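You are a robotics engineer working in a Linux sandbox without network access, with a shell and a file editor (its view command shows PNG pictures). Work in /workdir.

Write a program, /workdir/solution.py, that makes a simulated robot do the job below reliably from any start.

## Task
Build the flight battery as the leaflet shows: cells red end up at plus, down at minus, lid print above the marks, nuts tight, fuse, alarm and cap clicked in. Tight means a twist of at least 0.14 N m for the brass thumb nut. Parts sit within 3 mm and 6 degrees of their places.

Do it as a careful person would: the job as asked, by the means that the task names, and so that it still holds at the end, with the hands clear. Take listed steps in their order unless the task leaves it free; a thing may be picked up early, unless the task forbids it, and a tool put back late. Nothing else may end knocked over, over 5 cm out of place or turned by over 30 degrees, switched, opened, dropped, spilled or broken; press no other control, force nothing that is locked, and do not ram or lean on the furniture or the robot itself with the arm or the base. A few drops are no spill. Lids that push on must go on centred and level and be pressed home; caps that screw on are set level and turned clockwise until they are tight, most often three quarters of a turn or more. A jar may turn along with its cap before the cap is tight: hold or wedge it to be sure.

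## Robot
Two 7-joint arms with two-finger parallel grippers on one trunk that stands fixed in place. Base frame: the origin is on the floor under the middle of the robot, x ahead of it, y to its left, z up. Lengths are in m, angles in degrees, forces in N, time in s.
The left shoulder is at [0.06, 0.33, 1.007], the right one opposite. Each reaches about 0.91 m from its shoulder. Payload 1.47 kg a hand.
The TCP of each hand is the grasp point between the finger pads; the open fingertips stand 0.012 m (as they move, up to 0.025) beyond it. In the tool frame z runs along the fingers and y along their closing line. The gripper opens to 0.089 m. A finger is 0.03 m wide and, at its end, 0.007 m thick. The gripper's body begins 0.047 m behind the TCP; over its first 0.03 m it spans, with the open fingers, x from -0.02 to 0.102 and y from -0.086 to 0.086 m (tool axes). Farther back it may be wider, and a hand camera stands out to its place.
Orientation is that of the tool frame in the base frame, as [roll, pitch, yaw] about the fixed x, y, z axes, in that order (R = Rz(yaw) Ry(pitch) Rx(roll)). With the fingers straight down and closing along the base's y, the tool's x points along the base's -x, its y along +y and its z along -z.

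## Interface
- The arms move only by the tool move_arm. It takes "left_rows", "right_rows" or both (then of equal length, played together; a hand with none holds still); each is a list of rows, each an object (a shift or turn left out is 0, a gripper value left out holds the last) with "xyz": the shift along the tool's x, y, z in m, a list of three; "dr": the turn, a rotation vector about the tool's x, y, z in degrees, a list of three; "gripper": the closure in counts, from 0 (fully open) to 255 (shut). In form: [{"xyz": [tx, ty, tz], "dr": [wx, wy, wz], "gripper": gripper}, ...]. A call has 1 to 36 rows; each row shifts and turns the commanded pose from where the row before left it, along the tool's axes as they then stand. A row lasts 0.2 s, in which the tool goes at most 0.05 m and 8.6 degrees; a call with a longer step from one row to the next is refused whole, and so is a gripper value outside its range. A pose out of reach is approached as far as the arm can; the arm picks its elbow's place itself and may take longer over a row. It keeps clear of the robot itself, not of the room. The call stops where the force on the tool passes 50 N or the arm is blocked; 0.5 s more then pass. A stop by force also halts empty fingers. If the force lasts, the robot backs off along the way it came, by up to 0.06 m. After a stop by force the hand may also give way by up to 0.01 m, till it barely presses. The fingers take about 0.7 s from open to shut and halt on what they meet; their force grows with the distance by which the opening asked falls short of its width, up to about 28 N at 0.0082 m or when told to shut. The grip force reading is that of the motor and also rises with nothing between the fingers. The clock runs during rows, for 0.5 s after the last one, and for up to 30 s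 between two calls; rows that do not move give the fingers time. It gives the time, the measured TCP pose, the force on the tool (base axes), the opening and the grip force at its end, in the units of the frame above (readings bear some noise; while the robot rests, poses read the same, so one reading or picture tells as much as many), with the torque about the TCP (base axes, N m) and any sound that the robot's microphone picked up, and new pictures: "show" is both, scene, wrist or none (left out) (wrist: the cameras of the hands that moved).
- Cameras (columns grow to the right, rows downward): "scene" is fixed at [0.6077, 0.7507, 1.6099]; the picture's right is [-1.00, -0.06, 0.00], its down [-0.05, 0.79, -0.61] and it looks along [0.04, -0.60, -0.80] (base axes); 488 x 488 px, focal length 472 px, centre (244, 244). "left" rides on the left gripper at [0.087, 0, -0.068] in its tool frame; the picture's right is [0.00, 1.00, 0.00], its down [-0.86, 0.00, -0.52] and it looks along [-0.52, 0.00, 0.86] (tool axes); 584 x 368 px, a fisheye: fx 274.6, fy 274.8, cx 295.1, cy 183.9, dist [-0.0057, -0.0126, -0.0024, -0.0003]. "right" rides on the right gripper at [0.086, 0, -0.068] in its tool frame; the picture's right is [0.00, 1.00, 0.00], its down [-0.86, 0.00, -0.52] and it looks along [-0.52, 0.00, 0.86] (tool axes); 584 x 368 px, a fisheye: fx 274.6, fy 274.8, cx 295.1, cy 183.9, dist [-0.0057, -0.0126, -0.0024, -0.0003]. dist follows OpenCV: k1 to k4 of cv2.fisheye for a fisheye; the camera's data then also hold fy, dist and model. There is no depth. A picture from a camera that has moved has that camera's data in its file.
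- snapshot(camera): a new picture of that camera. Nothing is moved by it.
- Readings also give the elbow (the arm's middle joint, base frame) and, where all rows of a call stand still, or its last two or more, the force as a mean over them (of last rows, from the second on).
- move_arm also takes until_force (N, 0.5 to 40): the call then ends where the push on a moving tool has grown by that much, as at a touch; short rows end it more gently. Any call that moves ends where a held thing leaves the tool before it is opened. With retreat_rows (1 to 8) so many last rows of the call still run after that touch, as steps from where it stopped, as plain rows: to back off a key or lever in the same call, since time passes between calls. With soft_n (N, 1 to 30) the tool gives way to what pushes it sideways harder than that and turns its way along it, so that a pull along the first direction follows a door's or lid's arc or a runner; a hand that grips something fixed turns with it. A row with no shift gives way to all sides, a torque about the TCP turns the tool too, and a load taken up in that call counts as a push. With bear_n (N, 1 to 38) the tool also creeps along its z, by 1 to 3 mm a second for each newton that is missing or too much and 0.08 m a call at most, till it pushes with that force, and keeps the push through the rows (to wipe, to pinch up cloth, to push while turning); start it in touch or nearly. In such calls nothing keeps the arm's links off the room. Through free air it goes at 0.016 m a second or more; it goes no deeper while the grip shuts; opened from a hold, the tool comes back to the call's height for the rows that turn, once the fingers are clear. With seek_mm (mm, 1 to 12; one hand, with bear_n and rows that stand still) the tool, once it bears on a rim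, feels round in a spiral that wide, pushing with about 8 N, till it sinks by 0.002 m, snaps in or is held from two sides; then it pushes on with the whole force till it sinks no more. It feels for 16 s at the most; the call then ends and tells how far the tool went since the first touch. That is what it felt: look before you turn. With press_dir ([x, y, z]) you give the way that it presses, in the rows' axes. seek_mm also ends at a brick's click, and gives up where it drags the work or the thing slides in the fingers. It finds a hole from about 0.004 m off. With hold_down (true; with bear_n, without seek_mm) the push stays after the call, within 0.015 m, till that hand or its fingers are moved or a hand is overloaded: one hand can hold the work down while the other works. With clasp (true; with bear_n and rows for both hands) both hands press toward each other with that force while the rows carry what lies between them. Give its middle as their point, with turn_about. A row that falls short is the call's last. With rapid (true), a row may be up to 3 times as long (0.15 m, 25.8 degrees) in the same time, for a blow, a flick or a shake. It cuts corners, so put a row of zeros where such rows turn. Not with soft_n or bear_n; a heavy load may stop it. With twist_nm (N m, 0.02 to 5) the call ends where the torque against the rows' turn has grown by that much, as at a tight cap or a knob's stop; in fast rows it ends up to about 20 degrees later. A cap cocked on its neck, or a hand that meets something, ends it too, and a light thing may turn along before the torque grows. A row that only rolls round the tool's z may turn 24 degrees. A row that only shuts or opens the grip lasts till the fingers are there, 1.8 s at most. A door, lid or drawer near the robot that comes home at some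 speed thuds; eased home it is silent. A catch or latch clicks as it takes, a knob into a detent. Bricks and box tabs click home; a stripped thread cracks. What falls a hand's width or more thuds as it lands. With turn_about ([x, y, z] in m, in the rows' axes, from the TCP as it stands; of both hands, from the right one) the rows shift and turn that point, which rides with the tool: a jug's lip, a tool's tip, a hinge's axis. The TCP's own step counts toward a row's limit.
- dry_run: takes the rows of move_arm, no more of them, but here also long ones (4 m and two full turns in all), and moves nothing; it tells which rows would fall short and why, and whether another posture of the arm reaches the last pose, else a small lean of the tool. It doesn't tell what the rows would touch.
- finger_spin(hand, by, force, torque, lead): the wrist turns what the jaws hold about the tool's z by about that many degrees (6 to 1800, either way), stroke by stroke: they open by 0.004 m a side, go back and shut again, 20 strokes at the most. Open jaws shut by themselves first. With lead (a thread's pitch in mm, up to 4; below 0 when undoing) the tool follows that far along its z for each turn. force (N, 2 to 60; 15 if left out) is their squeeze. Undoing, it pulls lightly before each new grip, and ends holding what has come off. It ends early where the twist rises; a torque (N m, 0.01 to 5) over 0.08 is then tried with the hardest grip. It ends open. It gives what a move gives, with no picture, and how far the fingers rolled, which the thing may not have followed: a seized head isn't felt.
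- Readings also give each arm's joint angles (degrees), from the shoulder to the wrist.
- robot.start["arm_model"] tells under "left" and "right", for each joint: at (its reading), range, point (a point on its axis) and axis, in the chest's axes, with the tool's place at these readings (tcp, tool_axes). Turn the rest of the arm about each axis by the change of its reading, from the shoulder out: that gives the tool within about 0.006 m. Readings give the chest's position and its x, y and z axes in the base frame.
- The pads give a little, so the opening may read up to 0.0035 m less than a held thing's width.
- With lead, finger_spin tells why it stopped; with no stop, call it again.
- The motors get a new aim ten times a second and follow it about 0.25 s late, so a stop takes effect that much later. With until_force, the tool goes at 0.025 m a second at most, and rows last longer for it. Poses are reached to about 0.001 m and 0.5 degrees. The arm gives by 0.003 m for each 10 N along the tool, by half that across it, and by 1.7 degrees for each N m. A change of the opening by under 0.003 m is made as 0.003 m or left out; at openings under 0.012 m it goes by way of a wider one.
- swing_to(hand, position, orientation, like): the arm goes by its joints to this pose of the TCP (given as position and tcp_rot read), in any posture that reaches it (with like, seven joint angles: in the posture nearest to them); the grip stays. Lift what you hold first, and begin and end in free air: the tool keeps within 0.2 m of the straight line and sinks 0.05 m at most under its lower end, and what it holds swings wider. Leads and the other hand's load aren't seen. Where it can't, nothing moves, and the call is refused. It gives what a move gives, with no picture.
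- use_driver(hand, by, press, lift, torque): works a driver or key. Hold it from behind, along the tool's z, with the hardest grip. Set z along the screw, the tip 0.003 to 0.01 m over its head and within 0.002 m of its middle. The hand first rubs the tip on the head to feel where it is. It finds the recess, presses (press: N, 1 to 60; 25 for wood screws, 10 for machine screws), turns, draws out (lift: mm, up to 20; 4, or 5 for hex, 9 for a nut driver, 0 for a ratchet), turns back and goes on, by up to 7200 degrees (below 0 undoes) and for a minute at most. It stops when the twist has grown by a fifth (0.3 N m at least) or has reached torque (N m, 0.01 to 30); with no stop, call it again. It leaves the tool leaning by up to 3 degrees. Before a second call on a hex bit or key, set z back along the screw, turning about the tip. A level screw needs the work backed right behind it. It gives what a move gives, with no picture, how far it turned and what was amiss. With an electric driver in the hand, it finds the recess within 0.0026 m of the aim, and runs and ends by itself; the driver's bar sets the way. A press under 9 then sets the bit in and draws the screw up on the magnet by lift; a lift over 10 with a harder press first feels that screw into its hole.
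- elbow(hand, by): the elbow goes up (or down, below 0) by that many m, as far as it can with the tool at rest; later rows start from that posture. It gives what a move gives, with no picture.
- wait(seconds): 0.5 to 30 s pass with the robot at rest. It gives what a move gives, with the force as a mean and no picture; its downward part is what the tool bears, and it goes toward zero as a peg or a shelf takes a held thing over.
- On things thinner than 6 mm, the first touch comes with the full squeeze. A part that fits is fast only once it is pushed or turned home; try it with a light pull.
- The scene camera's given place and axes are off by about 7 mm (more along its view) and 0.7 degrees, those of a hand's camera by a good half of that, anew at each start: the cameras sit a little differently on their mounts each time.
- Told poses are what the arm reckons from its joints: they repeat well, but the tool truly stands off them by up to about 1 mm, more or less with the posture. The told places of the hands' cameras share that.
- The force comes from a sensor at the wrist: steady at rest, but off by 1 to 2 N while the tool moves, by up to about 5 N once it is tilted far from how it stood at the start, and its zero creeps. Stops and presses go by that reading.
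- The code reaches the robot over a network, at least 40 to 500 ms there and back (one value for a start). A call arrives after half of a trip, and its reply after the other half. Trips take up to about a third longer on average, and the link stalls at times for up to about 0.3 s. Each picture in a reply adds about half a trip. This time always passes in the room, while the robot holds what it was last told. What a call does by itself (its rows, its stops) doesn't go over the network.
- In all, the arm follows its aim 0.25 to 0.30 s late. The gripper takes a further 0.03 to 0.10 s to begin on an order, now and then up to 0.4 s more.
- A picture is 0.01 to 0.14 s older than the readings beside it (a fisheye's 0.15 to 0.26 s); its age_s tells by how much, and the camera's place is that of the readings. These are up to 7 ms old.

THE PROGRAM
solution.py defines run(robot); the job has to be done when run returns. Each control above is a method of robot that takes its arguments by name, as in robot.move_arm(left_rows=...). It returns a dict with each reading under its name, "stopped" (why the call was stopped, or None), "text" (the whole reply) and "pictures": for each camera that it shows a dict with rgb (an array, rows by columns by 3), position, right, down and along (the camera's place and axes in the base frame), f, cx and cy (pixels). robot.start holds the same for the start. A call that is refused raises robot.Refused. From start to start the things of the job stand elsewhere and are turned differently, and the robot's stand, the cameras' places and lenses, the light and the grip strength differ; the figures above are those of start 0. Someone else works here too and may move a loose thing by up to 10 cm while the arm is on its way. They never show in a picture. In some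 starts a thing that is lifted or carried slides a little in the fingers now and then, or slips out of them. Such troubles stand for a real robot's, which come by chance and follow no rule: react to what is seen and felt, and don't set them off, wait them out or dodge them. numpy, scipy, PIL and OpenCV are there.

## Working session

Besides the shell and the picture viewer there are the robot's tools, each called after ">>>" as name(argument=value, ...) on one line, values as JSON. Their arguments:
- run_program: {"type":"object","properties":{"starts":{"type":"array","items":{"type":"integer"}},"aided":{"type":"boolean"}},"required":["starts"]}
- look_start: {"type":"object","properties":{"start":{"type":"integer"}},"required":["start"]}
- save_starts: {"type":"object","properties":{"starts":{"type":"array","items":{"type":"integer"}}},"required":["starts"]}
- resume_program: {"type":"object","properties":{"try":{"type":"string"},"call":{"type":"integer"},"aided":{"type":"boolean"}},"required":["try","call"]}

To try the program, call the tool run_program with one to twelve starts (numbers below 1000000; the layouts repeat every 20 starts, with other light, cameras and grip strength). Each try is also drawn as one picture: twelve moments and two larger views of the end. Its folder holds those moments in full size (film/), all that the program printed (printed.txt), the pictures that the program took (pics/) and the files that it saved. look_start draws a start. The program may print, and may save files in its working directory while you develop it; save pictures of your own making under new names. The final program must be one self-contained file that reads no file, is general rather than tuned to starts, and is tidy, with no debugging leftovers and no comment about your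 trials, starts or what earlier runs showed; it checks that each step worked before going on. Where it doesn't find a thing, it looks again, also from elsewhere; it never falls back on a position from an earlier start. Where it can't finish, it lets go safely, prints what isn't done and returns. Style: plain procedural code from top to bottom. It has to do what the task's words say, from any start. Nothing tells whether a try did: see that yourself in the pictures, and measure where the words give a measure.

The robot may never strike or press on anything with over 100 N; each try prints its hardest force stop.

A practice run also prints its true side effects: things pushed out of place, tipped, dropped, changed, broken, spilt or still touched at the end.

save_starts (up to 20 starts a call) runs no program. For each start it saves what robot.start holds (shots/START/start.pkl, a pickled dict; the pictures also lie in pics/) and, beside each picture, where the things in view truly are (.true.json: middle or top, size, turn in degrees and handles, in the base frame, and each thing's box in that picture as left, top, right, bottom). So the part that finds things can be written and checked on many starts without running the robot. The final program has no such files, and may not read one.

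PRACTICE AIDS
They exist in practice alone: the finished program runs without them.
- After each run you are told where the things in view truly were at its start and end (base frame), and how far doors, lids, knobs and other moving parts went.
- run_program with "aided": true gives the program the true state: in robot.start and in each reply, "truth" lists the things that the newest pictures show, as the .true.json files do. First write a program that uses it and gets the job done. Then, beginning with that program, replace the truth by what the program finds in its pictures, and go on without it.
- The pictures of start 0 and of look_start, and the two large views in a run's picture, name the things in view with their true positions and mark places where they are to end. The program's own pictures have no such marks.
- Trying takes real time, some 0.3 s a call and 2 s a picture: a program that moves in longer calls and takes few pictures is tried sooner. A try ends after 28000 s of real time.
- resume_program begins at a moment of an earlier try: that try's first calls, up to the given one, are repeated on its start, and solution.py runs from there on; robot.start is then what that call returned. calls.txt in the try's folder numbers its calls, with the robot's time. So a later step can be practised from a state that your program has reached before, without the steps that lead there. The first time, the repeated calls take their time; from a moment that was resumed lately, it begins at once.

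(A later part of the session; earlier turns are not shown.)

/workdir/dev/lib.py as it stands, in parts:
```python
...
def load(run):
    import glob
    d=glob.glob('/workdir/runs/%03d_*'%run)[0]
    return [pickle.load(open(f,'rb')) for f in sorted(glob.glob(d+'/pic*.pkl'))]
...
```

```bash
cd /workdir/dev/src; cat f_handling.py g_task.py; cat ../dbg.py ../trace.txt ../build.sh ../brief.sh ../show.py
```

```text
# ---------------------------------------------------------------- taking stock

STOCK = {"tray": 1, "rack": 1, "base": 1, "lid": 1, "panel": 2, "cell": 6, "grid": 1,
         "fuse": 1, "cap": 1, "link": 3, "nut": 2, "alarm": 1}
OPEN = 0.0888


def of_kind(kind):
    return [thing for thing in things if thing["kind"] == kind]


def side_of(hand):
    return np.sign(shoulder(hand)[1])


def from_above(hand, x, y, height, heading=0):
    """The tool pose whose camera looks straight down on a place on the hand's own side."""
    return aimed(pointing(-heading * side_of(hand), 31), np.array([x, y * side_of(hand), TABLE]), height)


def calibrate_camera(robot, hand):
    for x, y in ((0.55, 0.55), (0.75, 0.55), (0.55, 0.2), (0.65, 0.4)):
        if travel(robot, hand, from_above(hand, x, y, 0.35)):
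            views = []
            for width in (0.012, 0.044, OPEN):
                set_opening(robot, hand, width)
                views += pictures(robot, hand)
            if calibrate(hand, views):
                return True
    return False


def look_over_table(robot, aside):
    views = []
    for hand in HANDS:
        park(robot, OTHER[hand])
        set_opening(robot, hand, OPEN)
        for x, y, heading in ((0.6, 0.42, 0), (0.82, 0.38, 0), (0.79, 0.12, 15), (0.58, 0.12, 15)):
            if any(travel(robot, hand, from_above(hand, x - aside, y + aside, height, heading)) for height in (0.29, 0.34)):
                views += pictures(robot, hand)
        park(robot, hand)
    return views


def take_stock(robot, aside=0.0):
    """Looks over the whole table and finds all loose things anew."""
    views = look_over_table(robot, aside)
    things[:] = [thing for thing in things if thing["kind"] in BOARDS or "fitted" in thing]
    expect(views, things)
    for kind, count in STOCK.items():
        near = {"tray": np.array([0.7, -0.35]), "rack": np.array([0.7, 0.35])}.get(kind)
        while len(of_kind(kind)) < count and (thing := search(kind, views, near, 0.33)):
            things.append(thing)
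            for view in views:
                paint(view, thing)
    boards = [thing for thing in things if thing["kind"] in BOARDS]
    measure(boards, views, [spread((8, 8, 0.3), (0.2, 0.2, 4))] * len(boards), reaches=(6, 4, 3, 2))


def close_views(robot, thing, count):
    """Pictures of a thing from nearby and from different sides."""
    spot, views = middle_of(thing), []
    marks = carry(thing["pose"], thing["shape"]["skin"])
    marks = marks[marks[:, 2] > spot[2]]
    marks = marks[::max(len(marks) // 30, 1)]

    def wish(sights):
        earlier = [unit(view["camera"][:3, 3] - spot) for view in views]
        return 4 * np.abs(sights[:, 2] - 0.7) + sum(4 * np.maximum(sights @ sight - 0.4, 0) for sight in earlier)

    for hand in sorted(HANDS, key=lambda hand: np.linalg.norm(shoulder(hand) - spot)):
        if len(views) < count and hand not in holding:
            park(robot, OTHER[hand])
            set_opening(robot, hand, OPEN)
            while len(views) < count and take_viewpoint(robot, hand, viewpoints(
                    hand, spot, 0.135 + 0.45 * thing["shape"]["radius"], wish, marks, all_but(thing))):
                views += pictures(robot, hand)
    return views


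def inspect(robot, thing):
    """Finds a loose thing's pose from nearby, also if it has been shifted. Gives the pictures, or None."""
    kind = thing["kind"]
    for _ in range(3):
        views, spot = close_views(robot, thing, 2 if kind in ("cell", "panel") else 3), middle_of(thing)
        if not views:
            return None
        known, things[:] = things[:], all_but(thing)
        expect(views, things)
        found = thing_near(kind, views, spot)
        if found["match"] < 0.4 or found["fit"] < 0.55:
            found = search(kind, views, spot, 0.14)
        things[:] = known
        if found is None:
            return None
        thing["pose"] = found["pose"]
        if np.linalg.norm(middle_of(thing) - spot) < 0.03:
            return views
    return None


# ---------------------------------------------------------------- taking and setting down

def reach_exactly(robot, hand, goal):
    """Comes down onto a nearby pose, again if need be, since the joints stick on small steps."""
    for _ in range(3):
        if move(robot, hand, shifted(goal, 4 * MM * Z), goal, pace=0.01):
            return False
        error = twist_between(tool(hand), goal)
        if np.linalg.norm(error[:3]) < 0.2 * MM and np.linalg.norm(error[3:]) < 0.13 * DEGREE:
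            break
    return True


def feel_way(robot, hand, goal, force=5):
    """Moves to a pose, slowly at the end, until it is there or something is felt. Gives the distance left."""
    way = goal[:3, 3] - tool(hand)[:3, 3]
    if np.linalg.norm(way) < 9 * MM or not move(robot, hand, shifted(goal, -6 * MM * unit(way)), pace=3 * MM,
                                                until_force=force):
        move(robot, hand, goal, pace=1 * MM, until_force=force)
    return (goal[:3, 3] - tool(hand)[:3, 3]) @ unit(way)


def rise(robot, hand, height, pace=0.01):
    pose = tool(hand)
    return not move(robot, hand, shifted(pose, height * way_out(pose)), pace=pace)


def is_gripping(hand, grip):
    return -4 * MM < readings[hand + "_gripper_width"] - grip["width"] < 5 * MM


def pick(robot, thing, plan, views):
    """Takes a thing as planned, after a last look from just above it, and lifts it."""
    hand, grip = plan["hand"], plan["grip"]
    park(robot, OTHER[hand])
    set_opening(robot, hand, OPEN)
    stand = thing["pose"] @ plan["pick"]
    if not any(travel(robot, hand, shifted(stand, height * way_out(stand))) for height in (0.05, 0.08)):
        return False
    last, = pictures(robot, hand)
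    (good, count), = measure([dict(thing)], [last], [spread(2, 2)], hidden_by=all_but(thing))
    if good < 0.4 * count:
        return False
    measure([thing], [last] + views, [spread(3, 4)], [spread(0.15, 0.05)] + [spread(0.8, 0.3)] * len(views))
    stand = thing["pose"] @ plan["pick"]
    set_opening(robot, hand, plan["opening"])
    move(robot, hand, shifted(stand, 0.04 * way_out(stand)))
    left = feel_way(robot, hand, stand)
    if left > 2.5 * MM:
        rise(robot, hand, 0.05)
        return False
    if left > 0.7 * MM:
        rise(robot, hand, 0.7 * MM)
    set_opening(robot, hand, max(grip["width"] - 9 * MM, 0))
    if not is_gripping(hand, grip):
        set_opening(robot, hand, plan["opening"])
        rise(robot, hand, 0.05)
        return False
    off = twist_between(tool(hand), stand)[:3] * (1, 0, 1)
    holding[hand] = thing, frame(off) @ inverse(grip["pose"])
    lifted = not move(robot, hand, shifted(tool(hand), 0.016 * Z), pace=4 * MM)
    return lifted and not move(robot, hand, raised(hand, tool(hand), 0.025), pace=0.01) and is_gripping(hand, grip)


def let_go(robot, hand, opening):
    holding.pop(hand, None)
    set_opening(robot, hand, opening)
    return rise(robot, hand, 0.045)


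def held_doubt(thing, grip):
    """How far a held thing may be off: hardly toward the pads, and it turns mostly about their axis."""
    degrees = 0.5 + 4 * grip["axis"]
    return spread(2 - 1.7 * grip["axis"], degrees * (1, 1, 0.01 if thing["kind"] in ("cell", "nut") else 1))


def tool_for(hand, goal):
    """The tool pose that has the held thing at a goal."""
    return goal @ inverse(holding[hand][1])


def set_down(robot, plan):
    """Carries the held thing to the plan's goal on the table and leaves it there."""
    hand, goal = plan["hand"], plan["goal"]
    thing = holding[hand][0]
    if not any(travel(robot, hand, shifted(tool_for(hand, goal), height * Z)) for height in (0.04, 0.08)):
        return False
    (good, count), = measure([thing], pictures(robot, hand), [held_doubt(thing, plan["grip"])], [spread(0.1, 0.03)],
                             (8, 6, 4, 3, 2, 1.5))
    if good > 0.5 * count:
        holding[hand] = thing, inverse(tool(hand)) @ thing["pose"]
    feel_way(robot, hand, shifted(tool_for(hand, goal), -0.5 * MM * Z), 4)
    return let_go(robot, hand, plan["release"])
# ---------------------------------------------------------------- the base

def read_marks(base, views):
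    """Which wells are marked plus, from -x on, once the base's pose has the marks toward -y. None if unseen."""
    patch = np.moveaxis(np.mgrid[-7:7.1:1, -21:-20, 3:15.1:1], 0, -1).reshape(-1, 3) * MM
    for view, angle in product(views, (0, 180)):
        pose = base["pose"] @ frame(rotation=turn(Z, angle))
        points = carry(pose, patch + np.outer(WELLS, X)[:, None] * MM)
        eye, pixels = view["camera"][:3, 3], pixels_of(view, points)
        if (unit(eye - pose[:3, 3]) @ pose[:3, 1] < -0.35 and in_picture(view, pixels).all()
                and not blocked(eye, points.reshape(-1, 3), all_but(base) + view["hands"]).any()):
            red, green, _ = np.moveaxis(np.log(sample(view["rgb"], pixels) + 8.0), 2, 0)
            mark = green < np.median(green) - 0.2
            if (mark.mean(1) > 0.04).all():
                base["pose"] = pose
                return list(((red - green - np.median(red - green)) * mark).sum(1) / mark.sum(1) > 0.1)
    return None


def find_marks(robot, base):
    """Looks at the base's long sides in turn until its marks are read."""
    spot = carry(base["pose"], 0.01 * Z)
    for side, hand in product(sorted((base["pose"][:3, 1], -base["pose"][:3, 1]), key=lambda side: side[0]) * 2, HANDS):
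        marks = spot + 0.023 * side + np.outer(WELLS, base["pose"][:3, 0]) * MM
        park(robot, OTHER[hand])
        if take_viewpoint(robot, hand, viewpoints(hand, spot, 0.18, lambda sights: -8 * sights @ unit(side + 0.7 * Z),
                                                  marks, things)):
            views = pictures(robot, hand)
            measure([base], views, [spread((3, 3, 0.5), (0.2, 0.2, 2))])
            if plus := read_marks(base, views):
                return plus
    return None


def is_small(thing):
    return thing["shape"]["radius"] < 0.06


def site_for(base):
    """The best pose for the base, crosswise in front of the robot where both hands reach all of it,
    and the small parts that lie in the way there."""
    small = [thing for thing in things if is_small(thing)]
    places = resting_places(base, [turn(Z, yaw) for yaw in range(50, 131, 10)],
                            list(product(np.arange(0.56, 0.65, 0.015), np.arange(-0.09, 0.091, 0.015))),
                            0.008, all_but(base, *small))
    best, site = np.inf, (None, [])
    for pose, room in places:
        cost = np.linalg.norm(pose[:2, 3] - (0.585, 0)) + 0.08 * abs(pose[0, 0]) - min(room, 0.04)
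        if cost < best:
            rooms = [gap(base["shape"], pose, cloud_of([thing]), 0.05) for thing in small]
            cost += sum(0.06 if room < 0.028 else 0.05 - room for room in rooms)
            if cost < best:
                best, site = cost, (pose, [thing for thing, room in zip(small, rooms) if room < 0.028])
    return site


def bring_base_near(robot):
    for base in of_kind("base"):
        pose, in_the_way = site_for(base)
        for thing in in_the_way:
            views = inspect(robot, thing)
            plan = views and plan_staging(thing, Z, pose[:3, 3])
            if not (plan and pick(robot, thing, plan, views) and set_down(robot, plan)):
                return False
        views = inspect(robot, base)
        plan = views and plan_transfer(base, np.array([pose, pose @ frame(rotation=turn(Z, 180))]), np.zeros(2), False)
        return bool(plan and pick(robot, base, plan, views) and set_down(robot, plan) and inspect(robot, base))
    return False


# ---------------------------------------------------------------- fitting

# How high over its seat a part is checked and set right on its way in, in mm.
STATIONS = {"cell": (76, 17), "grid": (55,), "link": (9,), "panel": (93, 54), "lid": (30,), "nut": (18,),
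            "fuse": (12,), "alarm": (10,), "cap": (11,)}


def seat(kind, host, x, y, z, inverted=False):
    return {"kind": kind, "host": host, "pose": frame(np.array([x, y, z]) * MM, turn(Y, 180 * inverted))}


def seats_of(plus):
    """The parts' places in the leaflet's order, each on the part that takes it."""
    return [*[seat("cell", "base", x, 0, 4 if up else 74, not up) for x, up in zip(WELLS, plus)],
            seat("grid", "base", 0, 0, 69), *[seat("link", "grid", x, 0, 5) for x in WINDOWS],
            *[seat("panel", "base", 0, y, 5) for y in (-16.2, 16.2)], seat("lid", "base", 0, 0, 94),
            *[seat("nut", "lid", x, 0, 12) for x in (-STUD, STUD)],
            *[seat(plug, "lid", x, 0, 20) for plug, x in SOCKETS.items()]]


def host_of(place):
    return next(thing for thing in of_kind(place["host"]) if "fitted" in thing)


def over(place, local, height):
    """The pose that high over a seat, for a part whose pose on its host is given."""
    return host_of(place)["pose"] @ frame(height * Z) @ local


def watch(robot, hand, place, local):
    """Brings the other hand's camera to where it sees the held part and its seat from the side."""
    thing, other = holding[hand][0], OTHER[hand]
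    heights = np.array(STATIONS[thing["kind"]]) * MM
    lowest = carry(over(place, local, heights[-1]), thing["shape"]["skin"])
    marks = lowest[lowest[:, 2] < lowest[:, 2].min() + 0.012]
    marks = marks[::max(len(marks) // 30, 1)]
    spot = marks.mean(0) + 0.01 * Z
    working = [{**hand_thing(hand), "pose": tool_for(hand, over(place, local, height))} for height in (heights[-1], 0)]
    own = unit((working[0]["pose"] @ CAMERA)[:3, 3] - spot)

    def wish(sights):
        return 3 * np.abs(sights[:, 2] - 0.55) + 4 * np.abs(sights @ own)

    return take_viewpoint(robot, other, viewpoints(other, spot, 0.15 + 0.3 * thing["shape"]["radius"], wish, marks,
                                                   all_but(thing) + working[:1], working))


def measure_fit(robot, hand, grip, place, hands):
    """Measures the held part and its host together. Tells whether both were seen."""
    thing, host = holding[hand][0], host_of(place)
    before = host["pose"]
    fits = measure([thing, host], pictures(robot, *hands), [held_doubt(thing, grip), spread(2, (0.3, 0.3, 1))],
                   [spread(0.1, 0.03), spread(2, 0.4)][:len(hands)], (7, 5, 4, 3, 2, 1.5, 1.5))
    for rider in all_but(host):
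        if "fitted" in rider:
            rider["pose"] = host["pose"] @ inverse(before) @ rider["pose"]
    holding[hand] = thing, inverse(tool(hand)) @ thing["pose"]
    return (fits[:, 0] > 0.4 * fits[:, 1]).all()


def misfit(thing, goal):
    """How far aside of a goal the worst corner of a thing is."""
    corners = thing["shape"]["corners"]
    return np.linalg.norm((carry(thing["pose"], corners) - carry(goal, corners))[:, :2], axis=1).max()


def align(robot, hand, grip, place, local, height, hands):
    for _ in range(4):
        if not measure_fit(robot, hand, grip, place, hands):
            return False
        error = misfit(holding[hand][0], over(place, local, height))
        if error > 0.25 * MM and not reach_exactly(robot, hand, tool_for(hand, over(place, local, height))):
            return False
        if error < 0.8 * MM:
            break
    return True


def insert(robot, plan, place):
    """Carries the held part over its seat, sets it right by eye and lowers it in."""
    hand, grip = plan["hand"], plan["grip"]
    thing = holding[hand][0]
    local = inverse(plan["host"]) @ plan["goal"]
    heights = np.array(STATIONS[thing["kind"]]) * MM
    if not any(travel(robot, hand, tool_for(hand, over(place, local, heights[0] + extra))) for extra in (0.012, 0.03)):
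        return False
    hands = (hand, OTHER[hand]) if watch(robot, hand, place, local) else (hand,)
    if not align(robot, hand, grip, place, local, heights[0] + 6 * MM, hands):
        return False
    for height in heights:
        if feel_way(robot, hand, tool_for(hand, over(place, local, height))) > 2 * MM:
            return False
    for attempt in range(6):
        if not align(robot, hand, grip, place, local, heights[-1], hands):
            return False
        left = feel_way(robot, hand, tool_for(hand, over(place, local, -3 * MM))) - 3 * MM
        if left < 2 * MM:
            thing["fitted"] = place
            return let_go(robot, hand, plan["release"])
        move(robot, hand, tool_for(hand, over(place, local, heights[-1])), pace=4 * MM)
    return False


def fit_part(robot, place):
    """Fills a seat with the handiest loose part of its kind."""
    kind, up = place["kind"], place["pose"][2, :3]
    for _ in range(5):
        loose = [thing for thing in of_kind(kind) if "fitted" not in thing]
        thing = min(loose, key=lambda thing: angle_between(thing["pose"][2, :3], up) / 100 + middle_of(thing)[0],
                    default=None)
        views = thing and inspect(robot, thing)
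        if not views:
            take_stock(robot)
            continue
        goals = host_of(place)["pose"] @ place["pose"] @ symmetries(kind)
        if plan := plan_transfer(thing, goals, np.zeros(len(goals)), True):
            if pick(robot, thing, plan, views):
                return insert(robot, {**plan, "host": host_of(place)["pose"]}, place)
        elif plan := plan_staging(thing, up):
            if pick(robot, thing, plan, views) and not set_down(robot, plan):
                return False
    return False


def prepare(robot):
    for hand in HANDS:
        park(robot, hand)
    for hand in HANDS:
        calibrate_camera(robot, hand)
    take_stock(robot)
    bring_base_near(robot)
    base = of_kind("base")[0]
    base["fitted"] = None
    return seats_of(find_marks(robot, base))


def build(robot, seats):
    for place in seats:
        if not any(thing.get("fitted") is place for thing in things) and not fit_part(robot, place):
            print("Not done:", place["kind"])
            break


def run(robot):
    note(robot.start)
    build(robot, prepare(robot))
# development wrapper: tracing, saved pictures with the model's state, checkpoints for resume_program
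import os; os.environ['OMP_NUM_THREADS']=os.environ['OPENBLAS_NUM_THREADS']='1'
import sys,pickle,time,shutil,traceback,json,resource
import numpy as np, cv2
cv2.setNumThreads(1)
import prog as P
np.set_printoptions(precision=2,suppress=True,linewidth=200)
G={'calls':0,'depth':0,'view':0,'meas':0,'seats':None}
def log(*a):
    G['f'].write('%4d %4.0f '%(G['calls'],P.readings.get('time',0))+' '*G['depth']+' '.join(str(x) for x in a)+'\n'); G['f'].flush()
def fmt(x):
    if isinstance(x,dict):
        if 'shape' in x and 'pose' in x:
            R=x['pose'][:3,:3]; return '%s%s up%s yaw%.1f'%(x['kind'],np.round(P.middle_of(x)*1000,1),np.round(R[2],2),np.degrees(np.arctan2(R[1,0],R[0,0])))+(' m%.2f f%.2f'%(x['match'],x['fit']) if 'match' in x else '')
        if 'grip' in x: g=x['grip']; return 'plan(%s c%.1f %s place lean %d open %d/%d)'%(x['hand'],x['cost'],'XYZ'[g['axis'].argmax()],P.angle_between(-(x['goal']@g['pose'])[:3,2],P.Z),x['opening']*1000,x['release']*1000)
        if 'host' in x: return 'seat(%s %s)'%(x['kind'],np.round(x['pose'][:3,3]*1000))
        return '{}'
    if isinstance(x,np.ndarray):
        if x.shape==(4,4): return 'P%s z%s x%s'%(np.round(x[:3,3]*1000,1),np.round(x[:3,2],2),np.round(x[:3,0],2))
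        return str(x.tolist() if x.size<7 and x.dtype==int else np.round(x,4).tolist()) if x.size<7 else 'arr'
    if isinstance(x,(list,tuple)): return '['+','.join(fmt(y) for y in x[:7])+']'
    if isinstance(x,(float,np.floating)): return '%.4f'%x
    if isinstance(x,(str,bool,int,np.bool_)) or x is None: return str(x)
    return ''
class Robot:
    def __init__(s,r): s.r=r; s.Refused=r.Refused; s.start=r.start
    def __getattr__(s,n):
        def call(**kw):
            G['calls']+=1
            try: r=getattr(s.r,n)(**kw)
            except s.r.Refused as e:
                G['calls']-=G.get('refused_uncounted',1); log('REFUSED',n,str(e)[:300]); raise
            if n!='snapshot':
                h=kw.get('hand') or ('left' if 'left_rows' in kw else 'right')
                extra=[l for l in r['text'].split('\n') if l and not l.startswith(('left_','right_','chest','time')) and 'joints allow' not in l]
                if r['stopped'] or extra or 'until_force' in kw or 'bear_n' in kw or n=='finger_spin' or 'gripper' in (kw.get(h+'_rows') or [{}])[0]:
                    log('.',n,h,np.round(np.array(r[h+'_position'])*1000,1),'F',r[h+'_contact_force'],'T',r[h+'_wrist_torque'],'w%.1f'%(r[h+'_gripper_width']*1000),r['stopped'] or '',' | '.join(extra)[:400])
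            return r
        return call
def strip(t): return {k:v for k,v in t.items() if k!='shape'}
def trace(name,enter=True):
    f=getattr(P,name)
    def g(*a,**k):
        s='%s(%s)'%(name,' '.join(x for x in (fmt(x) for x in a) if x and x not in('{}',) and not x.startswith('[{}')))
        if name in CHECK: checkpoint(name,a)
        if enter: log('>',s)
        G['depth']+=1; t0=time.process_time()
        try: r=f(*a,**k)
        finally: G['depth']-=1
        log('<',name if enter else s,'=',fmt(r),'%.0fs'%(time.process_time()-t0) if time.process_time()-t0>2 else '')
        return r
    setattr(P,name,g)
CHECK=('fit_part','insert','bring_base_near','find_marks','tighten','press_home','check_pack')
def checkpoint(name,a):
    shapes=[t.pop('shape') for t in P.things]
    try: pickle.dump({'things':P.things,'holding':P.holding,'mounts':P.mounts,'whites':P.whites,'readings':P.readings,'seats':G['seats'],'name':name,'args':a[1:]},open('state%04d.pkl'%G['calls'],'wb'))
    finally:
        for t,s in zip(P.things,shapes): t['shape']=s
def restore(path):
    s=pickle.load(open(path,'rb'))
    P.things[:]=s['things']
    for t in P.things: t['shape']=P.shape_of(t['kind'])
    for k in('holding','mounts','whites','readings'): getattr(P,k).clear(); getattr(P,k).update(s[k])
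    G['seats']=s['seats']; return s
def patch():
    pictures,measure,build=P.pictures,P.measure,P.build
    def pics(robot,*hands):
        views=pictures(robot,*hands)
        for v in views:
            G['view']+=1; v['id']=G['view']
            pickle.dump({**{k:x for k,x in v.items() if k not in('rgb','hands')},'png':cv2.imencode('.png',v['rgb'])[1],'hands':[(h['pose'],P.readings[n+'_gripper_width']) for h,n in zip(v['hands'],(v['hand'],P.OTHER[v['hand']]))],'things':[(t['kind'],t['pose']) for t in P.things]},open('view%03d.pkl'%v['id'],'wb'))
        log('views',[(v['id'],v['hand'][0]) for v in views]); return views
    def meas(targets,views,*a,**k):
        caller=sys._getframe(1).f_code.co_name
        if caller=='sharpened': return measure(targets,views,*a,**k)
        before=[t['pose'] for t in targets]; r=measure(targets,views,*a,**k); G['meas']+=1
        pickle.dump({'views':[v['id'] for v in views],'targets':[(t['kind'],b,t['pose']) for t,b in zip(targets,before)],'things':[(t['kind'],t['pose']) for t in P.all_but(*targets)],'args':a},open('meas%03d.pkl'%G['meas'],'wb'))
        log('measure#%d'%G['meas'],caller,'; '.join('%s %d/%d d%s r%s'%(t['kind'],*f,(P.middle_of(t)-P.carry(b,t['shape']['middle']))*1000,np.degrees(P.turn_vector(t['pose'][:3,:3]@b[:3,:3].T)).round(1)) for t,b,f in zip(targets,before,r)))
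        return r
    def bld(robot,seats): G['seats']=seats; return build(robot,seats)
    P.pictures,P.measure,P.build=pics,meas,bld
    for n in open('/workdir/dev/trace.txt').read().split():
        if hasattr(P,n.lstrip('-')): trace(n.lstrip('-'),not n.startswith('-'))
    travel=P.travel
    def trav(robot,hand,goal,*a):
        r=travel(robot,hand,goal,*a)
        if not r: log('travel FAILED',hand,fmt(goal))
        return r
    P.travel=trav
def run(robot,hook=None):
    G['f']=open('log.txt','w'); shutil.copy('/workdir/dev/prog.py','prog_used.py'); patch(); r=Robot(robot); t0=time.time()
    try:
        if hook: hook(r)
        else: P.run(r)
    except Exception: log(traceback.format_exc()); print(traceback.format_exc()[-600:])
    log('END real %.0f cpu %.0f mem %d'%(time.time()-t0,time.process_time(),resource.getrusage(resource.RUSAGE_SELF).ru_maxrss/1000))
def resume(path):
    def hook(r):
        s=restore(path); G['calls']=int(path[-8:-4]); P.note({k:v for k,v in r.start.items() if k!='arm_model'})
        if s['name'] in('bring_base_near','find_marks'):
            if s['name']=='bring_base_near': P.bring_base_near(r)
            b=P.of_kind('base')[0]; b['fitted']=None; G['seats']=P.seats_of(P.find_marks(r,b))
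        elif s['name']!='fit_part' and not getattr(P,s['name'])(r,*s['args']): return
        P.build(r,G['seats'])
    return hook
calibrate_camera take_stock -search inspect -thing_near_ pick set_down insert fit_part bring_base_near find_marks -plan_transfer -plan_staging -site_for watch align -misfit -feel_way -reach_exactly let_go tighten press_home check_pack
#!/bin/sh
cd /workdir/dev && cat src/[a-z]_*.py > prog.py
#!/bin/bash
# brief.sh log from to
sed -n "${2:-1},${3:-9999}p" $1 | grep -v "views \[\|< align\|> align\|watch\|let_go\|> inspect\|< inspect = \[\|> pick\|< pick = True\|reach_exactly\|w88\|> insert" | sed -E 's/misfit\(.*\) = /misfit /; s/feel_way\((left|right) P(\[[^]]*\]).*\) =/feel \2/; s/ m0\.[0-9]+ f0\.[0-9]+//g; s/ +/ /g; s/ T \[[^]]*\]//; s/measure_fit //; s/move_arm //; s/ arr arr (True|False)//' | cut -c1-${4:-190}
# show.py run_dir scale radius m40 v12 ... : overlays of measures (m) or views (v) into a.png
from off import *
def rundir(s): return glob.glob('/workdir/runs/%s*'%s)[0] if '_' not in s else glob.glob('/workdir/runs/%s_start%s'%tuple(s.split('_')))[0]
def load_view(d,i):
    v=pickle.load(open('%s/view%03d.pkl'%(d,i),'rb')); v['rgb']=cv2.imdecode(v['png'],1)
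    v['hands']=[{'kind':'hand','pose':p,'shape':hand_shape(round(w/MM))} for p,w in v['hands']]
    v['hands'][0]['shape']={**v['hands'][0]['shape'],'blocks':v['hands'][0]['shape']['blocks'][:-4]}
    return v
def load_meas(d,i):
    m=pickle.load(open('%s/meas%03d.pkl'%(d,i),'rb')); V=[load_view(d,k) for k in m['views']]
    T=[new_thing(k,p) for k,b,p in m['targets']]; things[:]=[new_thing(k,p) for k,p in m['things'] if not any(k==t['kind'] and apart(p,t['pose'])<0.005 for t in T)]+T
    return m,V,T
def overlay(v,T,s,r,centre):
    im=draw(v,[],s,(centre,r) if r else None,1.4); lo=np.round(pixels_of(v,centre)).astype(int)-r if r else np.zeros(2)
    for t in T:
        pts,tan=visible_edges(t,v['camera'][:3,3],all_but(t)+v['hands'])
        if not len(pts): continue
        uv=((pixels_of(v,pts)-lo+0.5)*s-0.5).round().astype(int); ok=(uv>=0).all(1)&(uv[:,0]<im.shape[1]-1)&(uv[:,1]<im.shape[0]-1)
        for a in(0,1): im[uv[ok,1]+a,uv[ok,0]]=(0,255,255)
    return im
def refit_cameras(V,T,doubt=spread(2,0.4)):
    for v in V:
        tw=np.zeros(6); st=doubt**-2.0
        for reach in(7,5,3,2,1.5):
            cam=v['camera']@twisted(tw); M=np.diag(st); p=-st*tw
            for t in T:
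                pts,tan=visible_edges(t,cam[:3,3],all_but(t)+v['hands']); k=in_picture(v,project(v,carry(inverse(cam),pts)),6)
                if k.any():
                    o,w,sl=edge_terms(v,cam,pts[k],tan[k],reach); J=-twist_terms(cam,pts[k],sl); M+=J.T@(J*w[:,None]); p+=J.T@(w*o)
            tw+=np.linalg.solve(M,p)
        v['camera']=v['camera']@twisted(tw); print('view',v['id'],'shift',tw[:3]*1000,np.degrees(tw[3:]))
if __name__=='__main__':
    d=rundir(sys.argv[1]); s=float(sys.argv[2]); r=int(sys.argv[3]); ims=[]
    for a in sys.argv[4:]:
        if a[0]=='m':
            m,V,T=load_meas(d,int(a[1:])); refit_cameras(V[1:],T)
            ims+=[overlay(v,T,s,r,middle_of(T[0])) for v in V]
        else:
            i,_,k=a[1:].partition(':'); v=load_view(d,int(i)); things[:]=[new_thing(*x) for x in v['things']]
            c=min(of_kind(k),key=lambda t:np.linalg.norm(pixels_of(v,middle_of(t))-(292,184))) if k else None
            ims.append(overlay(v,things if a[0]=='v' else [],s,r if k else 0,middle_of(c) if k else np.zeros(3)))
    lib.sheet(ims,max(1,min(len(ims),1400//ims[0].shape[1])))
```

View /workdir/start0/pics/000_scene.png

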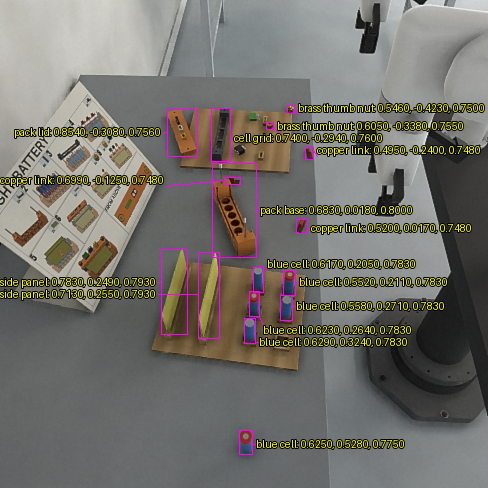

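```bash
cd /workdir/runs; ls; ls 009*/ | grep -v "^view\|^meas" | tr '\n' ' '; cat 009*/printed.txt | head -20; tail -5 009*/calls.txt; cat ../dev/off.py; cat ../dev/t13.py; cat ../dev/t3.py; cat ../dev/t9.py
```

```text
002_start1
003_start0
004_start0
005_start0
005_start20
005_start40
006_start20
007_start100
007_start101
007_start102
007_start103
007_start104
007_start105
007_start106
007_start107
007_start108
007_start109
008_start110
008_start111
008_start112
008_start113
008_start114
008_start115
008_start116
008_start117
008_start118
008_start119
009_start0
calls.txt film film.png log.txt pics printed.txt prog_used.py solution.py state0051.pkl state0101.pkl state0106.pkl state0126.pkl state0175.pkl state0195.pkl state0230.pkl state0251.pkl state0304.pkl state0323.pkl state0370.pkl state0392.pkl state0498.pkl state0520.pkl state0549.pkl state0574.pkl state0607.pkl state0630.pkl state0664.pkl state0692.pkl state0717.pkl state0743.pkl state0778.pkl state0801.pkl Not done: panel
948 1312.2 s move_arm
949 1313.3 s move_arm
950 1314.4 s move_arm
951 1315.8 s move_arm
952 1316.8 s move_arm
# offline helpers
import os; os.environ['OMP_NUM_THREADS']=os.environ['OPENBLAS_NUM_THREADS']='1'
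import pickle,glob,json,time,sys,lib
import prog as P
from prog import *
cv2.setNumThreads(1)
np.set_printoptions(precision=2,suppress=True,linewidth=170)
def mk(p):
    h=p['cam']; readings[h+'_position']=p['tcp'][0]; readings[h+'_tcp_rot']=Rotation.from_matrix(p['tcp'][1]).as_euler('xyz',degrees=True); readings[h+'_gripper_width']=p['width']
    o=OTHER[h]; readings[o+'_position']=[0,0,0]; readings[o+'_tcp_rot']=[0,0,0]; readings[o+'_gripper_width']=0.08
    return view_from(h,p)
def survey_views(n):
    d=glob.glob('/workdir/runs/00[78]_start%d'%(100+n))[0]
    pics=[pickle.load(open(f,'rb')) for f in sorted(glob.glob(d+'/pic*.pkl'))]
    mounts.clear()
    for h in HANDS: assert calibrate(h,[mk(p) for p in pics if p['tag']=='finger' and p['cam']==h])
    return [mk(p) for p in pics if p['tag']=='survey']
def draw(view,ths,s=1,box=None,gam=1.2):
    im=(255*(view['rgb']/255.)**(1/gam)).astype(np.uint8); lo=np.zeros(2)
    if box is not None:
        c,r=box; lo=np.round(pixels_of(view,c)).astype(int)-r; im=cv2.warpAffine(im,np.float32([[1,0,-lo[0]],[0,1,-lo[1]]]),(2*r,2*r))
    im=cv2.resize(im,None,fx=s,fy=s,interpolation=cv2.INTER_CUBIC)
    for t in ths:
        pts,_=visible_edges(t,view['camera'][:3,3],[x for x in ths if x is not t]+view['hands'])
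        if not len(pts): continue
        uv=((pixels_of(view,pts)-lo+0.5)*s-0.5).round().astype(int); ok=(uv>=0).all(1)&(uv[:,0]<im.shape[1])&(uv[:,1]<im.shape[0])
        im[uv[ok,1],uv[ok,0]]=(0,255,255)
    return im
def desc(t):
    R=t['pose'][:3,:3]
    return '%s %s up%s yaw%.1f'%(t['kind'],np.round(middle_of(t)*1000,1),np.round(R[2],2),np.degrees(np.arctan2(R[1,0],R[0,0])))
KIND={'pack base':'base','blue cell':'cell','cell grid':'grid','copper link':'link','side panel':'panel','pack lid':'lid','brass thumb nut':'nut'}
def truth(n):
    out=[]
    for f in glob.glob('/workdir/shots/%d/pics/*.true.json'%(n%20)):
        for t in json.load(open(f))['things']:
            if not any(o['name']==t['name'] and np.allclose(o['centre'],t['centre']) for o in out): out.append(t)
    return out

def edge_terms(view,cam,pts,tan,reach):
    l=edge_lines(view,cam,pts,tan); return (*edge_offsets(view,l,reach),l[2])
# convergence test of the station measure under perturbed starts
from show import *
d=rundir(sys.argv[1]); rng=np.random.default_rng(0)
for i in eval(sys.argv[2]):
    m,V,T=load_meas(d,i); th,host=T; P0=[t['pose'] for t in T]; R=[]; F=[]
    tool_R=V[0]['hands'][0]['pose'][:3,:3]
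    for k in range(6):
        for t,p in zip(T,P0): t['pose']=shifted(p,rng.normal(size=3)*(1.2*MM if k else 0)*(1,1,0.5))
        f=measure(T,V,[spread((1.5,1.5,1.5),(0.5,3,0.7)),spread((2,2,0.7),(0.2,0.2,1))],[spread(0.15,0.05),spread(1.5,0.3)],eval(sys.argv[3]),[tool_R,np.eye(3)])
        rel=inverse(host['pose'])@th['pose']; low=th['shape']['middle']-np.sign(rel[2,2])*th['shape']['half']*Z
        R.append(np.r_[carry(rel,low)*1000,np.degrees(rel[:2,2]*np.sign(rel[2,2])),np.degrees(np.arctan(rel[1,0]/rel[0,0]))*(th['kind']!='cell')]); F.append(f[:,0]/f[:,1])
    R=np.array(R); print(i,th['kind'],np.median(R,0),'range',np.ptp(R,axis=0).round(1),'fit',np.min(F,0),np.max(F,0))
from off import *
errs=[]
for n in eval(sys.argv[1]):
    V=survey_views(n); things.clear(); t0=time.time(); expect(V,[]); T=truth(n); out=[]
    for kind,cnt in [('tray',1),('rack',1),('base',1),('lid',1),('panel',2),('cell',6),('grid',1),('fuse',1),('cap',1),('link',3),('nut',2),('alarm',1)]:
        side={'tray':-1,'rack':1}.get(kind)
        for i in range(cnt):
            t=search(kind,V,*((np.array([0.7,0.35*side]),0.33) if side else (None,None)),tries=2)
            if t is None: out.append(kind+' NONE'); continue
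            things.append(t); f=t['fit']
            for v in V: paint(v,t)
            c=[x for x in T if KIND[x['name']]==kind]
            bad=f<0.5 or t['match']<0.35 or (side and not -130<np.degrees(np.arctan2(t['pose'][1,0],t['pose'][0,0]))<-50)
            if c:
                x=min(c,key=lambda x:np.linalg.norm(x['centre']-middle_of(t))); e=(middle_of(t)-x['centre'])*1000
                tilt=angle_between(t['pose'][:3,2],Z); tilt=min(tilt,180-tilt) if kind=='panel' else tilt
                if np.linalg.norm(e)>5 or abs(tilt-x['tilt'])>12: out.append('%s ERR%s tilt%d/%d m%.2f f%.2f'%(kind,e.round(),tilt,x['tilt'],t['match'],f)); continue
                errs.append((n,middle_of(t)[1]>0,*e))
            if bad: out.append('%s m%.2f f%.2f'%(kind,t['match'],f))
    print(n,'%.0fs'%(time.time()-t0),'; '.join(out))
E=np.array(errs)
for s in(0,1): print(np.array([E[(E[:,0]==n)&(E[:,1]==s),2:].mean(0) for n in eval(sys.argv[1])]).T)
lib.sheet([draw(V[k],things,1.5) for k in (0,3,4,7)],2)
# offline planning test
from off import *
S0=pickle.load(open('/workdir/shots/0/start.pkl','rb'))
def load_things(n):
    things[:]=[new_thing(k,p) for k,p in pickle.load(open('cache/things%d.pkl'%n,'rb'))]
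    readings.update({k:v for k,v in S0.items() if k!='pictures'})
def lean(p): return angle_between(-p[:3,2],Z)
def show(t,plan):
    if not plan: return 'NONE'
    g=plan['grip']; return '%s c%.1f %s lean %d>%d open %d/%d'%(plan['hand'][0],plan['cost'],'XYZ'[g['axis'].argmax()],lean(t['pose']@plan['pick']),lean(plan['goal']@g['pose']),(plan['opening']-g['width'])*500+.5,(plan['release']-g['width'])*500+.5)
if __name__=='__main__':
  for n in eval(sys.argv[1]):
    load_things(n); base=of_kind('base')[0]; out=[]; T0=time.time()
    pose,way=site_for(base)
    for t in way:
        plan=plan_staging(t,Z,pose[:3,3]); out.append('clear %s %s'%(t['kind'],show(t,plan))); t['pose']=plan['goal'] if plan else frame()
    plan=plan_transfer(base,np.array([pose, pose @ frame(rotation=turn(Z, 180))]),np.zeros(2),False)
    out.append('base %s yaw %d %s'%(pose[:2,3].round(2),np.degrees(np.arctan2(pose[1,0],pose[0,0])),show(base,plan))); base['pose']=plan['goal'] if plan else pose; base['fitted']=None
    for place in seats_of([1,0,1,0,1,0]):
        kind,up=place['kind'],place['pose'][2,:3]; t0=time.time()
        loose=[t for t in of_kind(kind) if 'fitted' not in t]
        t=min(loose,key=lambda thing: angle_between(thing["pose"][2, :3], up) / 100 + middle_of(thing)[0])
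        goals = host_of(place)["pose"] @ place["pose"] @ symmetries(kind)
        s='%s(%.2f,%.2f,%d)'%(kind,*middle_of(t)[:2],angle_between(t['pose'][2,:3],up)); bad=False
        for k in range(4):
            plan=plan_transfer(t,goals,np.zeros(len(goals)),True)
            if plan: s+=' '+show(t,plan); break
            bad=True
            plan=plan_staging(t,up); s+=' STAGE '+show(t,plan)
            if not plan: break
            r=plan['goal'][2,:3]; rest=max((X,Y,Z,-X,-Y,-Z),key=lambda a:a@r)
            t['pose']=plan['goal']@frame(rotation=turn_onto(rest,r)); t['pose']=shifted(t['pose'],-height_of(t['shape'],t['pose'])*Z)
        if not plan or plan['cost']>7 or (bad and kind not in('lid','grid')) or time.time()-t0>10: out.append(s+' %.0fs'%(time.time()-t0))
        t['pose']=goals[0]; t['fitted']=place
    print(n,'%.0fs'%(time.time()-T0),'\n   '.join(out),flush=True)
```

```bash
cd /workdir/dev; ./brief.sh ../runs/009_start0/log.txt 1 9999 170 | sed -n 60,135p
```

```text
 123 202 . left [551.9 209.8 827.7] F [-0.1, 0.1, -0.1] w37.6 
 123 204 < feel [552.3 210.2 827.7] -0.0000 
 124 204 . left [551.7 209.7 827.7] F [-0.3, 0.1, 0.1] w20.8 
 133 222 measure#8 cell 290/396 d[ 0.33 0.22 -0.49] r[-0.1 -0.7 0. ]; base 746/876 d[-0.91 -0.24 0.38] r[ 0.2 0.1 -0.2]
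 133 222 < misfit 0.0019 
 139 228 measure#9 cell 321/412 d[-0.02 -0.13 -0.16] r[ 0. -0.1 -0. ]; base 632/777 d[ 0.15 -0.17 -0.17] r[0. 0. 0.]
 139 228 < misfit 0.0004 
 143 232 . left [605.8 63.8 899.9] F [-0.1, 0.0, -0.7] w20.8 
 143 234 < feel [605.8 62.8 900.3] -0.0003 
 144 234 . left [605.5 61.9 847.2] F [-0.2, 0.0, -0.9] w20.8 
 145 238 . left [605.7 62.9 841.8] F [-0.2, 0.1, -0.7] w20.8 
 145 240 < feel [605.5 62.9 841.3] 0.0005 
 148 241 measure#10 cell 272/321 d[-0.01 0.24 -0.18] r[ 1.6 0.3 -0. ]; base 536/654 d[ 0.2 -0.02 0.75] r[-0.1 0. 0.1]
 148 241 < misfit 0.0010 
 154 248 measure#11 cell 276/327 d[0.22 0.05 0.11] r[ 0.1 0.2 -0. ]; base 585/703 d[ 0.23 -0. 0.14] r[-0.1 0. 0.1]
 154 248 < misfit 0.0003 
 158 252 . left [604.5 64. 837.7] F [0.1, 0.2, -1.2] w20.8 stopped in row 4 (left hand): the force on the tool changed by as much as was asked; the commanded pose now lie
 158 253 < feel [605.1 64.1 822. ] 0.0157 
 162 256 measure#12 cell 282/327 d[-0.04 0.56 -0.07] r[ 0.8 0.3 -0. ]; base 534/656 d[-0.29 -0.33 0.1 ] r[-0. -0. 0.1]
 162 256 < misfit 0.0012 
 168 261 measure#13 cell 290/333 d[-0.28 0.19 0.07] r[0.1 0.3 0. ]; base 578/708 d[-0.17 0.07 0.35] r[-0.1 -0.1 0. ]
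 168 261 < misfit 0.0006 
 172 265 . left [603.9 63.8 828.6] F [-0.2, 0.5, -0.7] w20.8 
 173 267 . left [604.3 63.3 825.7] F [-0.6, 0.2, 0.3] w20.8 stopped in row 7 (left hand): the force on the tool changed by as much as was asked; the commanded pose now li
 173 269 < feel [604.2 63.8 822.3] 0.0034 
 174 269 . left [604.3 63.3 825.6] F [-0.3, 0.2, 0.0] w36.7 
 175 272 < insert = True 
 175 272 < fit_part = True 5s
 175 272 > fit_part(seat(cell [-38. 0. 74.]))
 184 286 < plan_transfer(cell[558.1 270.3 782.7] up[ 0. 0. -1.] yaw145.2) = plan(left c0.1 Y place lean 0 open 37/37) 
 188 293 measure#14 pick cell 238/279 d[ 0.2 -0.33 0.32] r[-0.3 -0.3 -0. ]
 188 293 measure#15 pick cell 641/816 d[ 0.26 -0.45 -0.05] r[-0.2 -0.2 0. ]
 189 293 . left [558.1 270.2 877.3] F [-0.2, 0.1, -0.1] w37.6 
 191 296 . left [558.3 270.3 832.1] F [-0.3, 0.1, -0.1] w37.6 
 192 299 . left [558.4 269.8 827. ] F [-0.3, 0.0, -0.1] w37.6 
 192 301 < feel [558.2 270. 826.7] 0.0003 
 193 301 . left [558.5 269.8 827. ] F [-0.2, 0.1, 0.0] w20.8 
 198 312 travel FAILED right P[474.5 66.6 811.7] z[ 0.78 -0.38 -0.5 ] x[0.63 0.41 0.66]
 198 312 travel FAILED right P[502.9 86.6 807.7] z[ 0.85 -0.42 -0.31] x[ 0.28 -0.14 0.95]
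 198 312 travel FAILED right P[526.1 118.5 807.7] z[ 0.66 -0.68 -0.31] x[ 0.21 -0.22 0.95]
 198 312 travel FAILED right P[482.9 96.4 802.1] z[ 0.78 -0.38 -0.5 ] x[ 0.45 -0.22 0.87]
 198 312 travel FAILED right P[492.5 109.4 811.7] z[ 0.6 -0.62 -0.5 ] x[0.73 0.17 0.66]
 200 318 measure#16 cell 208/252 d[ 0.37 1.53 -1.31] r[-1.2 0. -0. ]; base 243/263 d[-0.09 -0.58 -0.48] r[-0.1 -0. 0.1]
 200 318 < misfit 0.0023 
 205 323 measure#17 cell 189/254 d[ 0. -0.81 -1.29] r[-0.7 -0.2 0. ]; base 238/252 d[-0.08 -0.18 0.1 ] r[-0. -0.1 -0.1]
 205 323 < misfit 0.0007 
 209 327 . left [605.4 34.7 902.8] F [-0.3, 0.0, -0.9] w20.8 
 209 329 < feel [604.6 34.9 903.2] -0.0004 
 210 329 . left [604.5 34.5 850.6] F [-0.2, 0.0, -0.8] w20.8 
 211 334 . left [604.6 34.7 844. ] F [-0.3, 0.1, -0.7] w20.8 
 211 336 < feel [604.5 34.6 844.2] -0.0002 
 213 337 measure#18 cell 195/254 d[-0.02 -0.12 -0.24] r[ 1.1 0.1 -0. ]; base 205/227 d[-0.11 0.66 0.07] r[-0.3 0. -0. ]
 213 337 < misfit 0.0016 
 218 342 measure#19 cell 187/267 d[ 0.19 0.04 -0.87] r[-0.2 0.3 -0. ]; base 196/227 d[ 0.08 -0.23 -0.15] r[-0.1 -0.1 0.1]
 218 342 < misfit 0.0012 
 223 348 measure#20 cell 200/266 d[0.09 0.22 0.23] r[ 0. -0.1 0. ]; base 195/225 d[0.1 0.19 0.2 ] r[-0.1 -0. -0.1]
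 223 348 < misfit 0.0005 
 227 351 . left [604.2 36.5 831. ] F [-0.3, 0.6, -0.7] w20.8 
 228 353 . left [604.4 35.6 827.8] F [-1.8, 2.0, 3.1] w20.8 
 228 355 < feel [604. 35.9 824.9] 0.0029 
 229 355 . left [604.3 35.7 827.8] F [-0.1, 0.1, -0.2] w36.7 
 230 358 < insert = True 6s
 230 358 < fit_part = True 7s
 230 358 > fit_part(seat(cell [-12. 0. 4.]))
 239 371 < plan_transfer(cell[623.2 264.9 782.9] up[ 0.01 -0.01 1. ] yaw96.0) = plan(left c0.1 Y place lean 0 open 37/37) 
 244 379 measure#21 pick cell 223/250 d[-0.18 -1.36 0.11] r[-1.3 0.9 0. ]
 244 379 measure#22 pick cell 619/748 d[ 0.05 -1.12 0.13] r[-0.9 0.4 -0. ]
 245 379 . left [623.1 264. 876.8] F [-0.1, 0.0, -0.2] w37.6 
 247 382 . left [623.4 264.1 832.4] F [-0.2, 0.0, -0.2] w37.6 
 248 385 . left [623. 263.7 827.1] F [-0.1, 0.0, -0.2] w37.6 
 248 387 < feel [623.2 263.9 827.1] 0.0001 
 249 387 . left [623.1 263.7 827.2] F [0.0, 0.0, -0.1] w20.8 
 258 405 measure#23 cell 299/430 d[ 0.27 0.49 -0.39] r[-0.8 -0.2 0. ]; base 573/697 d[-0.34 -0.85 0.4 ] r[ 0.5 0. -0.1]
 258 405 < misfit 0.0025 
 264 410 measure#24 cell 327/433 d[ 0.08 0.14 -0.42] r[ 0.1 -0.1 -0. ]; base 587/686 d[ 0.03 -0.09 -0.74] r[0.4 0. 0. ]
 264 410 < misfit 0.0013 
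```

```bash
cd /workdir/dev; grep -h "stopped" ../runs/009_start0/log.txt | cut -c1-600 | sed -n '1,3p'; cat lib.py | head -70; python3 -c "
import pickle
s=pickle.load(open('/workdir/shots/0/start.pkl','rb')); print(s.keys()); print(s['text'][:1500])"
```

```text
 158  252    . move_arm left [604.5  64.  837.7] F [0.1, 0.2, -1.2] T [0.0, -0.01, 0.0] w20.8 stopped in row 4 (left hand): the force on the tool changed by as much as was asked; the commanded pose now lies on the row's line, as far along as the tool got stopped in row 4 (left hand): the force on the tool changed by as much as was asked; the commanded pose now lies on the row's line, as far along as the tool got
 173  267    . move_arm left [604.3  63.3 825.7] F [-0.6, 0.2, 0.3] T [0.0, -0.02, 0.0] w20.8 stopped in row 7 (left hand): the force on the tool changed by as much as was asked; the commanded pose now lies on the row's line, as far along as the tool got stopped in row 7 (left hand): the force on the tool changed by as much as was asked; the commanded pose now lies on the row's line, as far along as the tool got
 302  451    . move_arm left [604.5  10.  826.5] F [-0.3, 1.0, 0.2] T [0.07, -0.05, 0.01] w20.8 stopped in row 6 (left hand): the force on the tool changed by as much as was asked; the commanded pose now lies on the row's line, as far along as the tool got stopped in row 6 (left hand): the force on the tool changed by as much as was asked; the commanded pose now lies on the row's line, as far along as the tool got
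import numpy as np, os, pickle, time, cv2
from scipy.spatial.transform import Rotation as Rot
S={}
G={}
def init(robot):
    G['robot']=robot; S.update(robot.start)
    G['model']=robot.start.get('arm_model') or pickle.load(open('/workdir/shots/0/start.pkl','rb'))['arm_model']
    G['pics']=[]
def upd(r):
    S.update(r); return r
def rv(v): return Rot.from_rotvec(v).as_matrix()
def Rz(a): return Rot.from_euler('z',a,degrees=True).as_matrix()
def Ry(a): return Rot.from_euler('y',a,degrees=True).as_matrix()
def Rx(a): return Rot.from_euler('x',a,degrees=True).as_matrix()
def pose(h):
    return np.array(S[h+'_position']), Rot.from_euler('xyz',S[h+'_tcp_rot'],degrees=True).as_matrix()
def down(yaw,tilt=0):
    return Rz(yaw)@np.diag([-1,1,-1.])@Ry(-tilt)
def fk(h,q):
    m=G['model'][h]; R=np.eye(3); t=np.zeros(3); P=[];A=[]
    for i in range(7):
        a=np.array(m['axis'][i]); a=a/np.linalg.norm(a); p=np.array(m['point'][i])
        P.append(R@p+t+[0,0,1.007]);A.append(R@a)
        Ri=rv(a*np.radians(q[i]-m['at'][i]))
        t=t+R@(p-Ri@p); R=R@Ri
    return R@np.array(m['tcp'])+t+[0,0,1.007], R@np.array(m['tool_axes']).T, np.array(P), np.array(A)
def ik(h,p,R,q0,it=60):
    q=np.array(q0,float); rg=np.array(G['model'][h]['range'])
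    for k in range(it):
        p1,R1,P,A=fk(h,q)
        e=np.r_[p-p1,0.2*Rot.from_matrix(R@R1.T).as_rotvec()]
        if np.linalg.norm(e)<1e-4: break
        J=np.vstack([np.cross(A,p1-P).T,0.2*A.T])
        dq=np.degrees(J.T@np.linalg.solve(J@J.T+1e-4*np.eye(6),e))
        dq*=min(1,20/np.abs(dq).max())
        q=np.clip(q+dq,rg[:,0]+3,rg[:,1]-3)
    return q,np.linalg.norm(e)
def rows_to(p0,R0,p,R,v=0.045,w=8):
    r=Rot.from_matrix(R0.T@R).as_rotvec()
    n=int(max(1,np.ceil(np.linalg.norm(p-p0)/v),np.ceil(np.degrees(np.linalg.norm(r))/w)))
    rows=[];Rc=R0
    for i in range(n):
        rows.append({'xyz':(Rc.T@(p-p0)/n).tolist(),'dr':np.degrees(r/n).tolist()})
        Rc=Rc@rv(r/n)
    return rows
def goto(h,p,R=None,v=0.045,grip=None,**kw):
    p0,R0=pose(h); p=np.array(p,float)
    if R is None: R=R0
    rows=rows_to(p0,R0,p,R,v)
    if grip is not None: rows[0]['gripper']=grip
    for i in range(0,len(rows),36):
        r=upd(G['robot'].move_arm(**{h+'_rows':rows[i:i+36]},**kw))
        if r['stopped']: break
    extra=[l for l in r['text'].split('\n') if not l.startswith(('left_','right_','chest','time')) and 'joints allow' not in l]
    print(h,np.round(p,4),S[h+'_position'],S[h+'_tcp_rot'],'F',S[h+'_contact_force'],'w',S[h+'_gripper_width'],r['stopped'],S['time'],extra)
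    return r
def swing(h,p,R,like=None):
    kw={} if like is None else {'like':list(map(float,like))}
    try:
        r=upd(G['robot'].swing_to(hand=h,position=list(map(float,p)),orientation=Rot.from_matrix(R).as_euler('xyz',degrees=True).tolist(),**kw))
    except G['robot'].Refused as e:
        print('refused',np.round(p,3),e); return None
    print('swing',h,np.round(p,4),S[h+'_position'],S[h+'_tcp_rot'],r['stopped'],S['time'],S[h+'_joint angles'])
    return r
def snap(c,tag=''):
    r=G['robot'].snapshot(camera=c); pic=dict(r['pictures'][c]); pic['tag']=tag; pic['cam']=c
    if c!='scene': pic['tcp']=pose(c); pic['width']=S[c+'_gripper_width']; pic['q']=S[c+'_joint angles']
    pic['truth']=r.get('truth')
    G['pics'].append(pic); pickle.dump(pic,open('pic%03d.pkl'%(len(G['pics'])-1),'wb'))
    return pic
dict_keys(['stopped', 'text', 'time', 'left_position', 'left_tcp_rot', 'left_contact_force', 'left_wrist_torque', 'left_gripper_width', 'left_grip_force', 'left_joint angles', 'left_elbow', 'right_position', 'right_tcp_rot', 'right_contact_force', 'right_wrist_torque', 'right_gripper_width', 'right_grip_force', 'right_joint angles', 'right_elbow', 'chest position', 'chest axes', 'pictures', 'arm_model'])
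time: 0.0
left_position: [0.4182, 0.198, 1.0593]
left_tcp_rot: [-180.0, 0.0, 179.9]
left_contact_force: [0.0, 0.0, 0.0]
left_wrist_torque: [0.0, 0.0, 0.0]
left_gripper_width: 0.0888
left_grip_force: 0.1
left_joint angles: [38.3, -19.8, -15.1, 120.8, -5.2, 78.3, -155.0]
left_elbow: [0.0279, 0.3729, 1.3]
right_position: [0.4093, -0.2155, 1.0927]
right_tcp_rot: [179.9, 0.0, -179.9]
right_contact_force: [0.0, 0.0, 0.0]
right_wrist_torque: [0.0, 0.0, 0.0]
right_gripper_width: 0.0888
right_grip_force: 0.1
right_joint angles: [79.1, -33.7, -44.1, 116.3, -22.6, 89.3, -139.7]
right_elbow: [0.0709, -0.4661, 1.272]
chest position: [-0.0001, -0.0, 1.007]
chest axes: [[1.0, -0.0004, 0.0], [0.0004, 1.0, 0.0], [0.0, 0.0, 1.0]]
```

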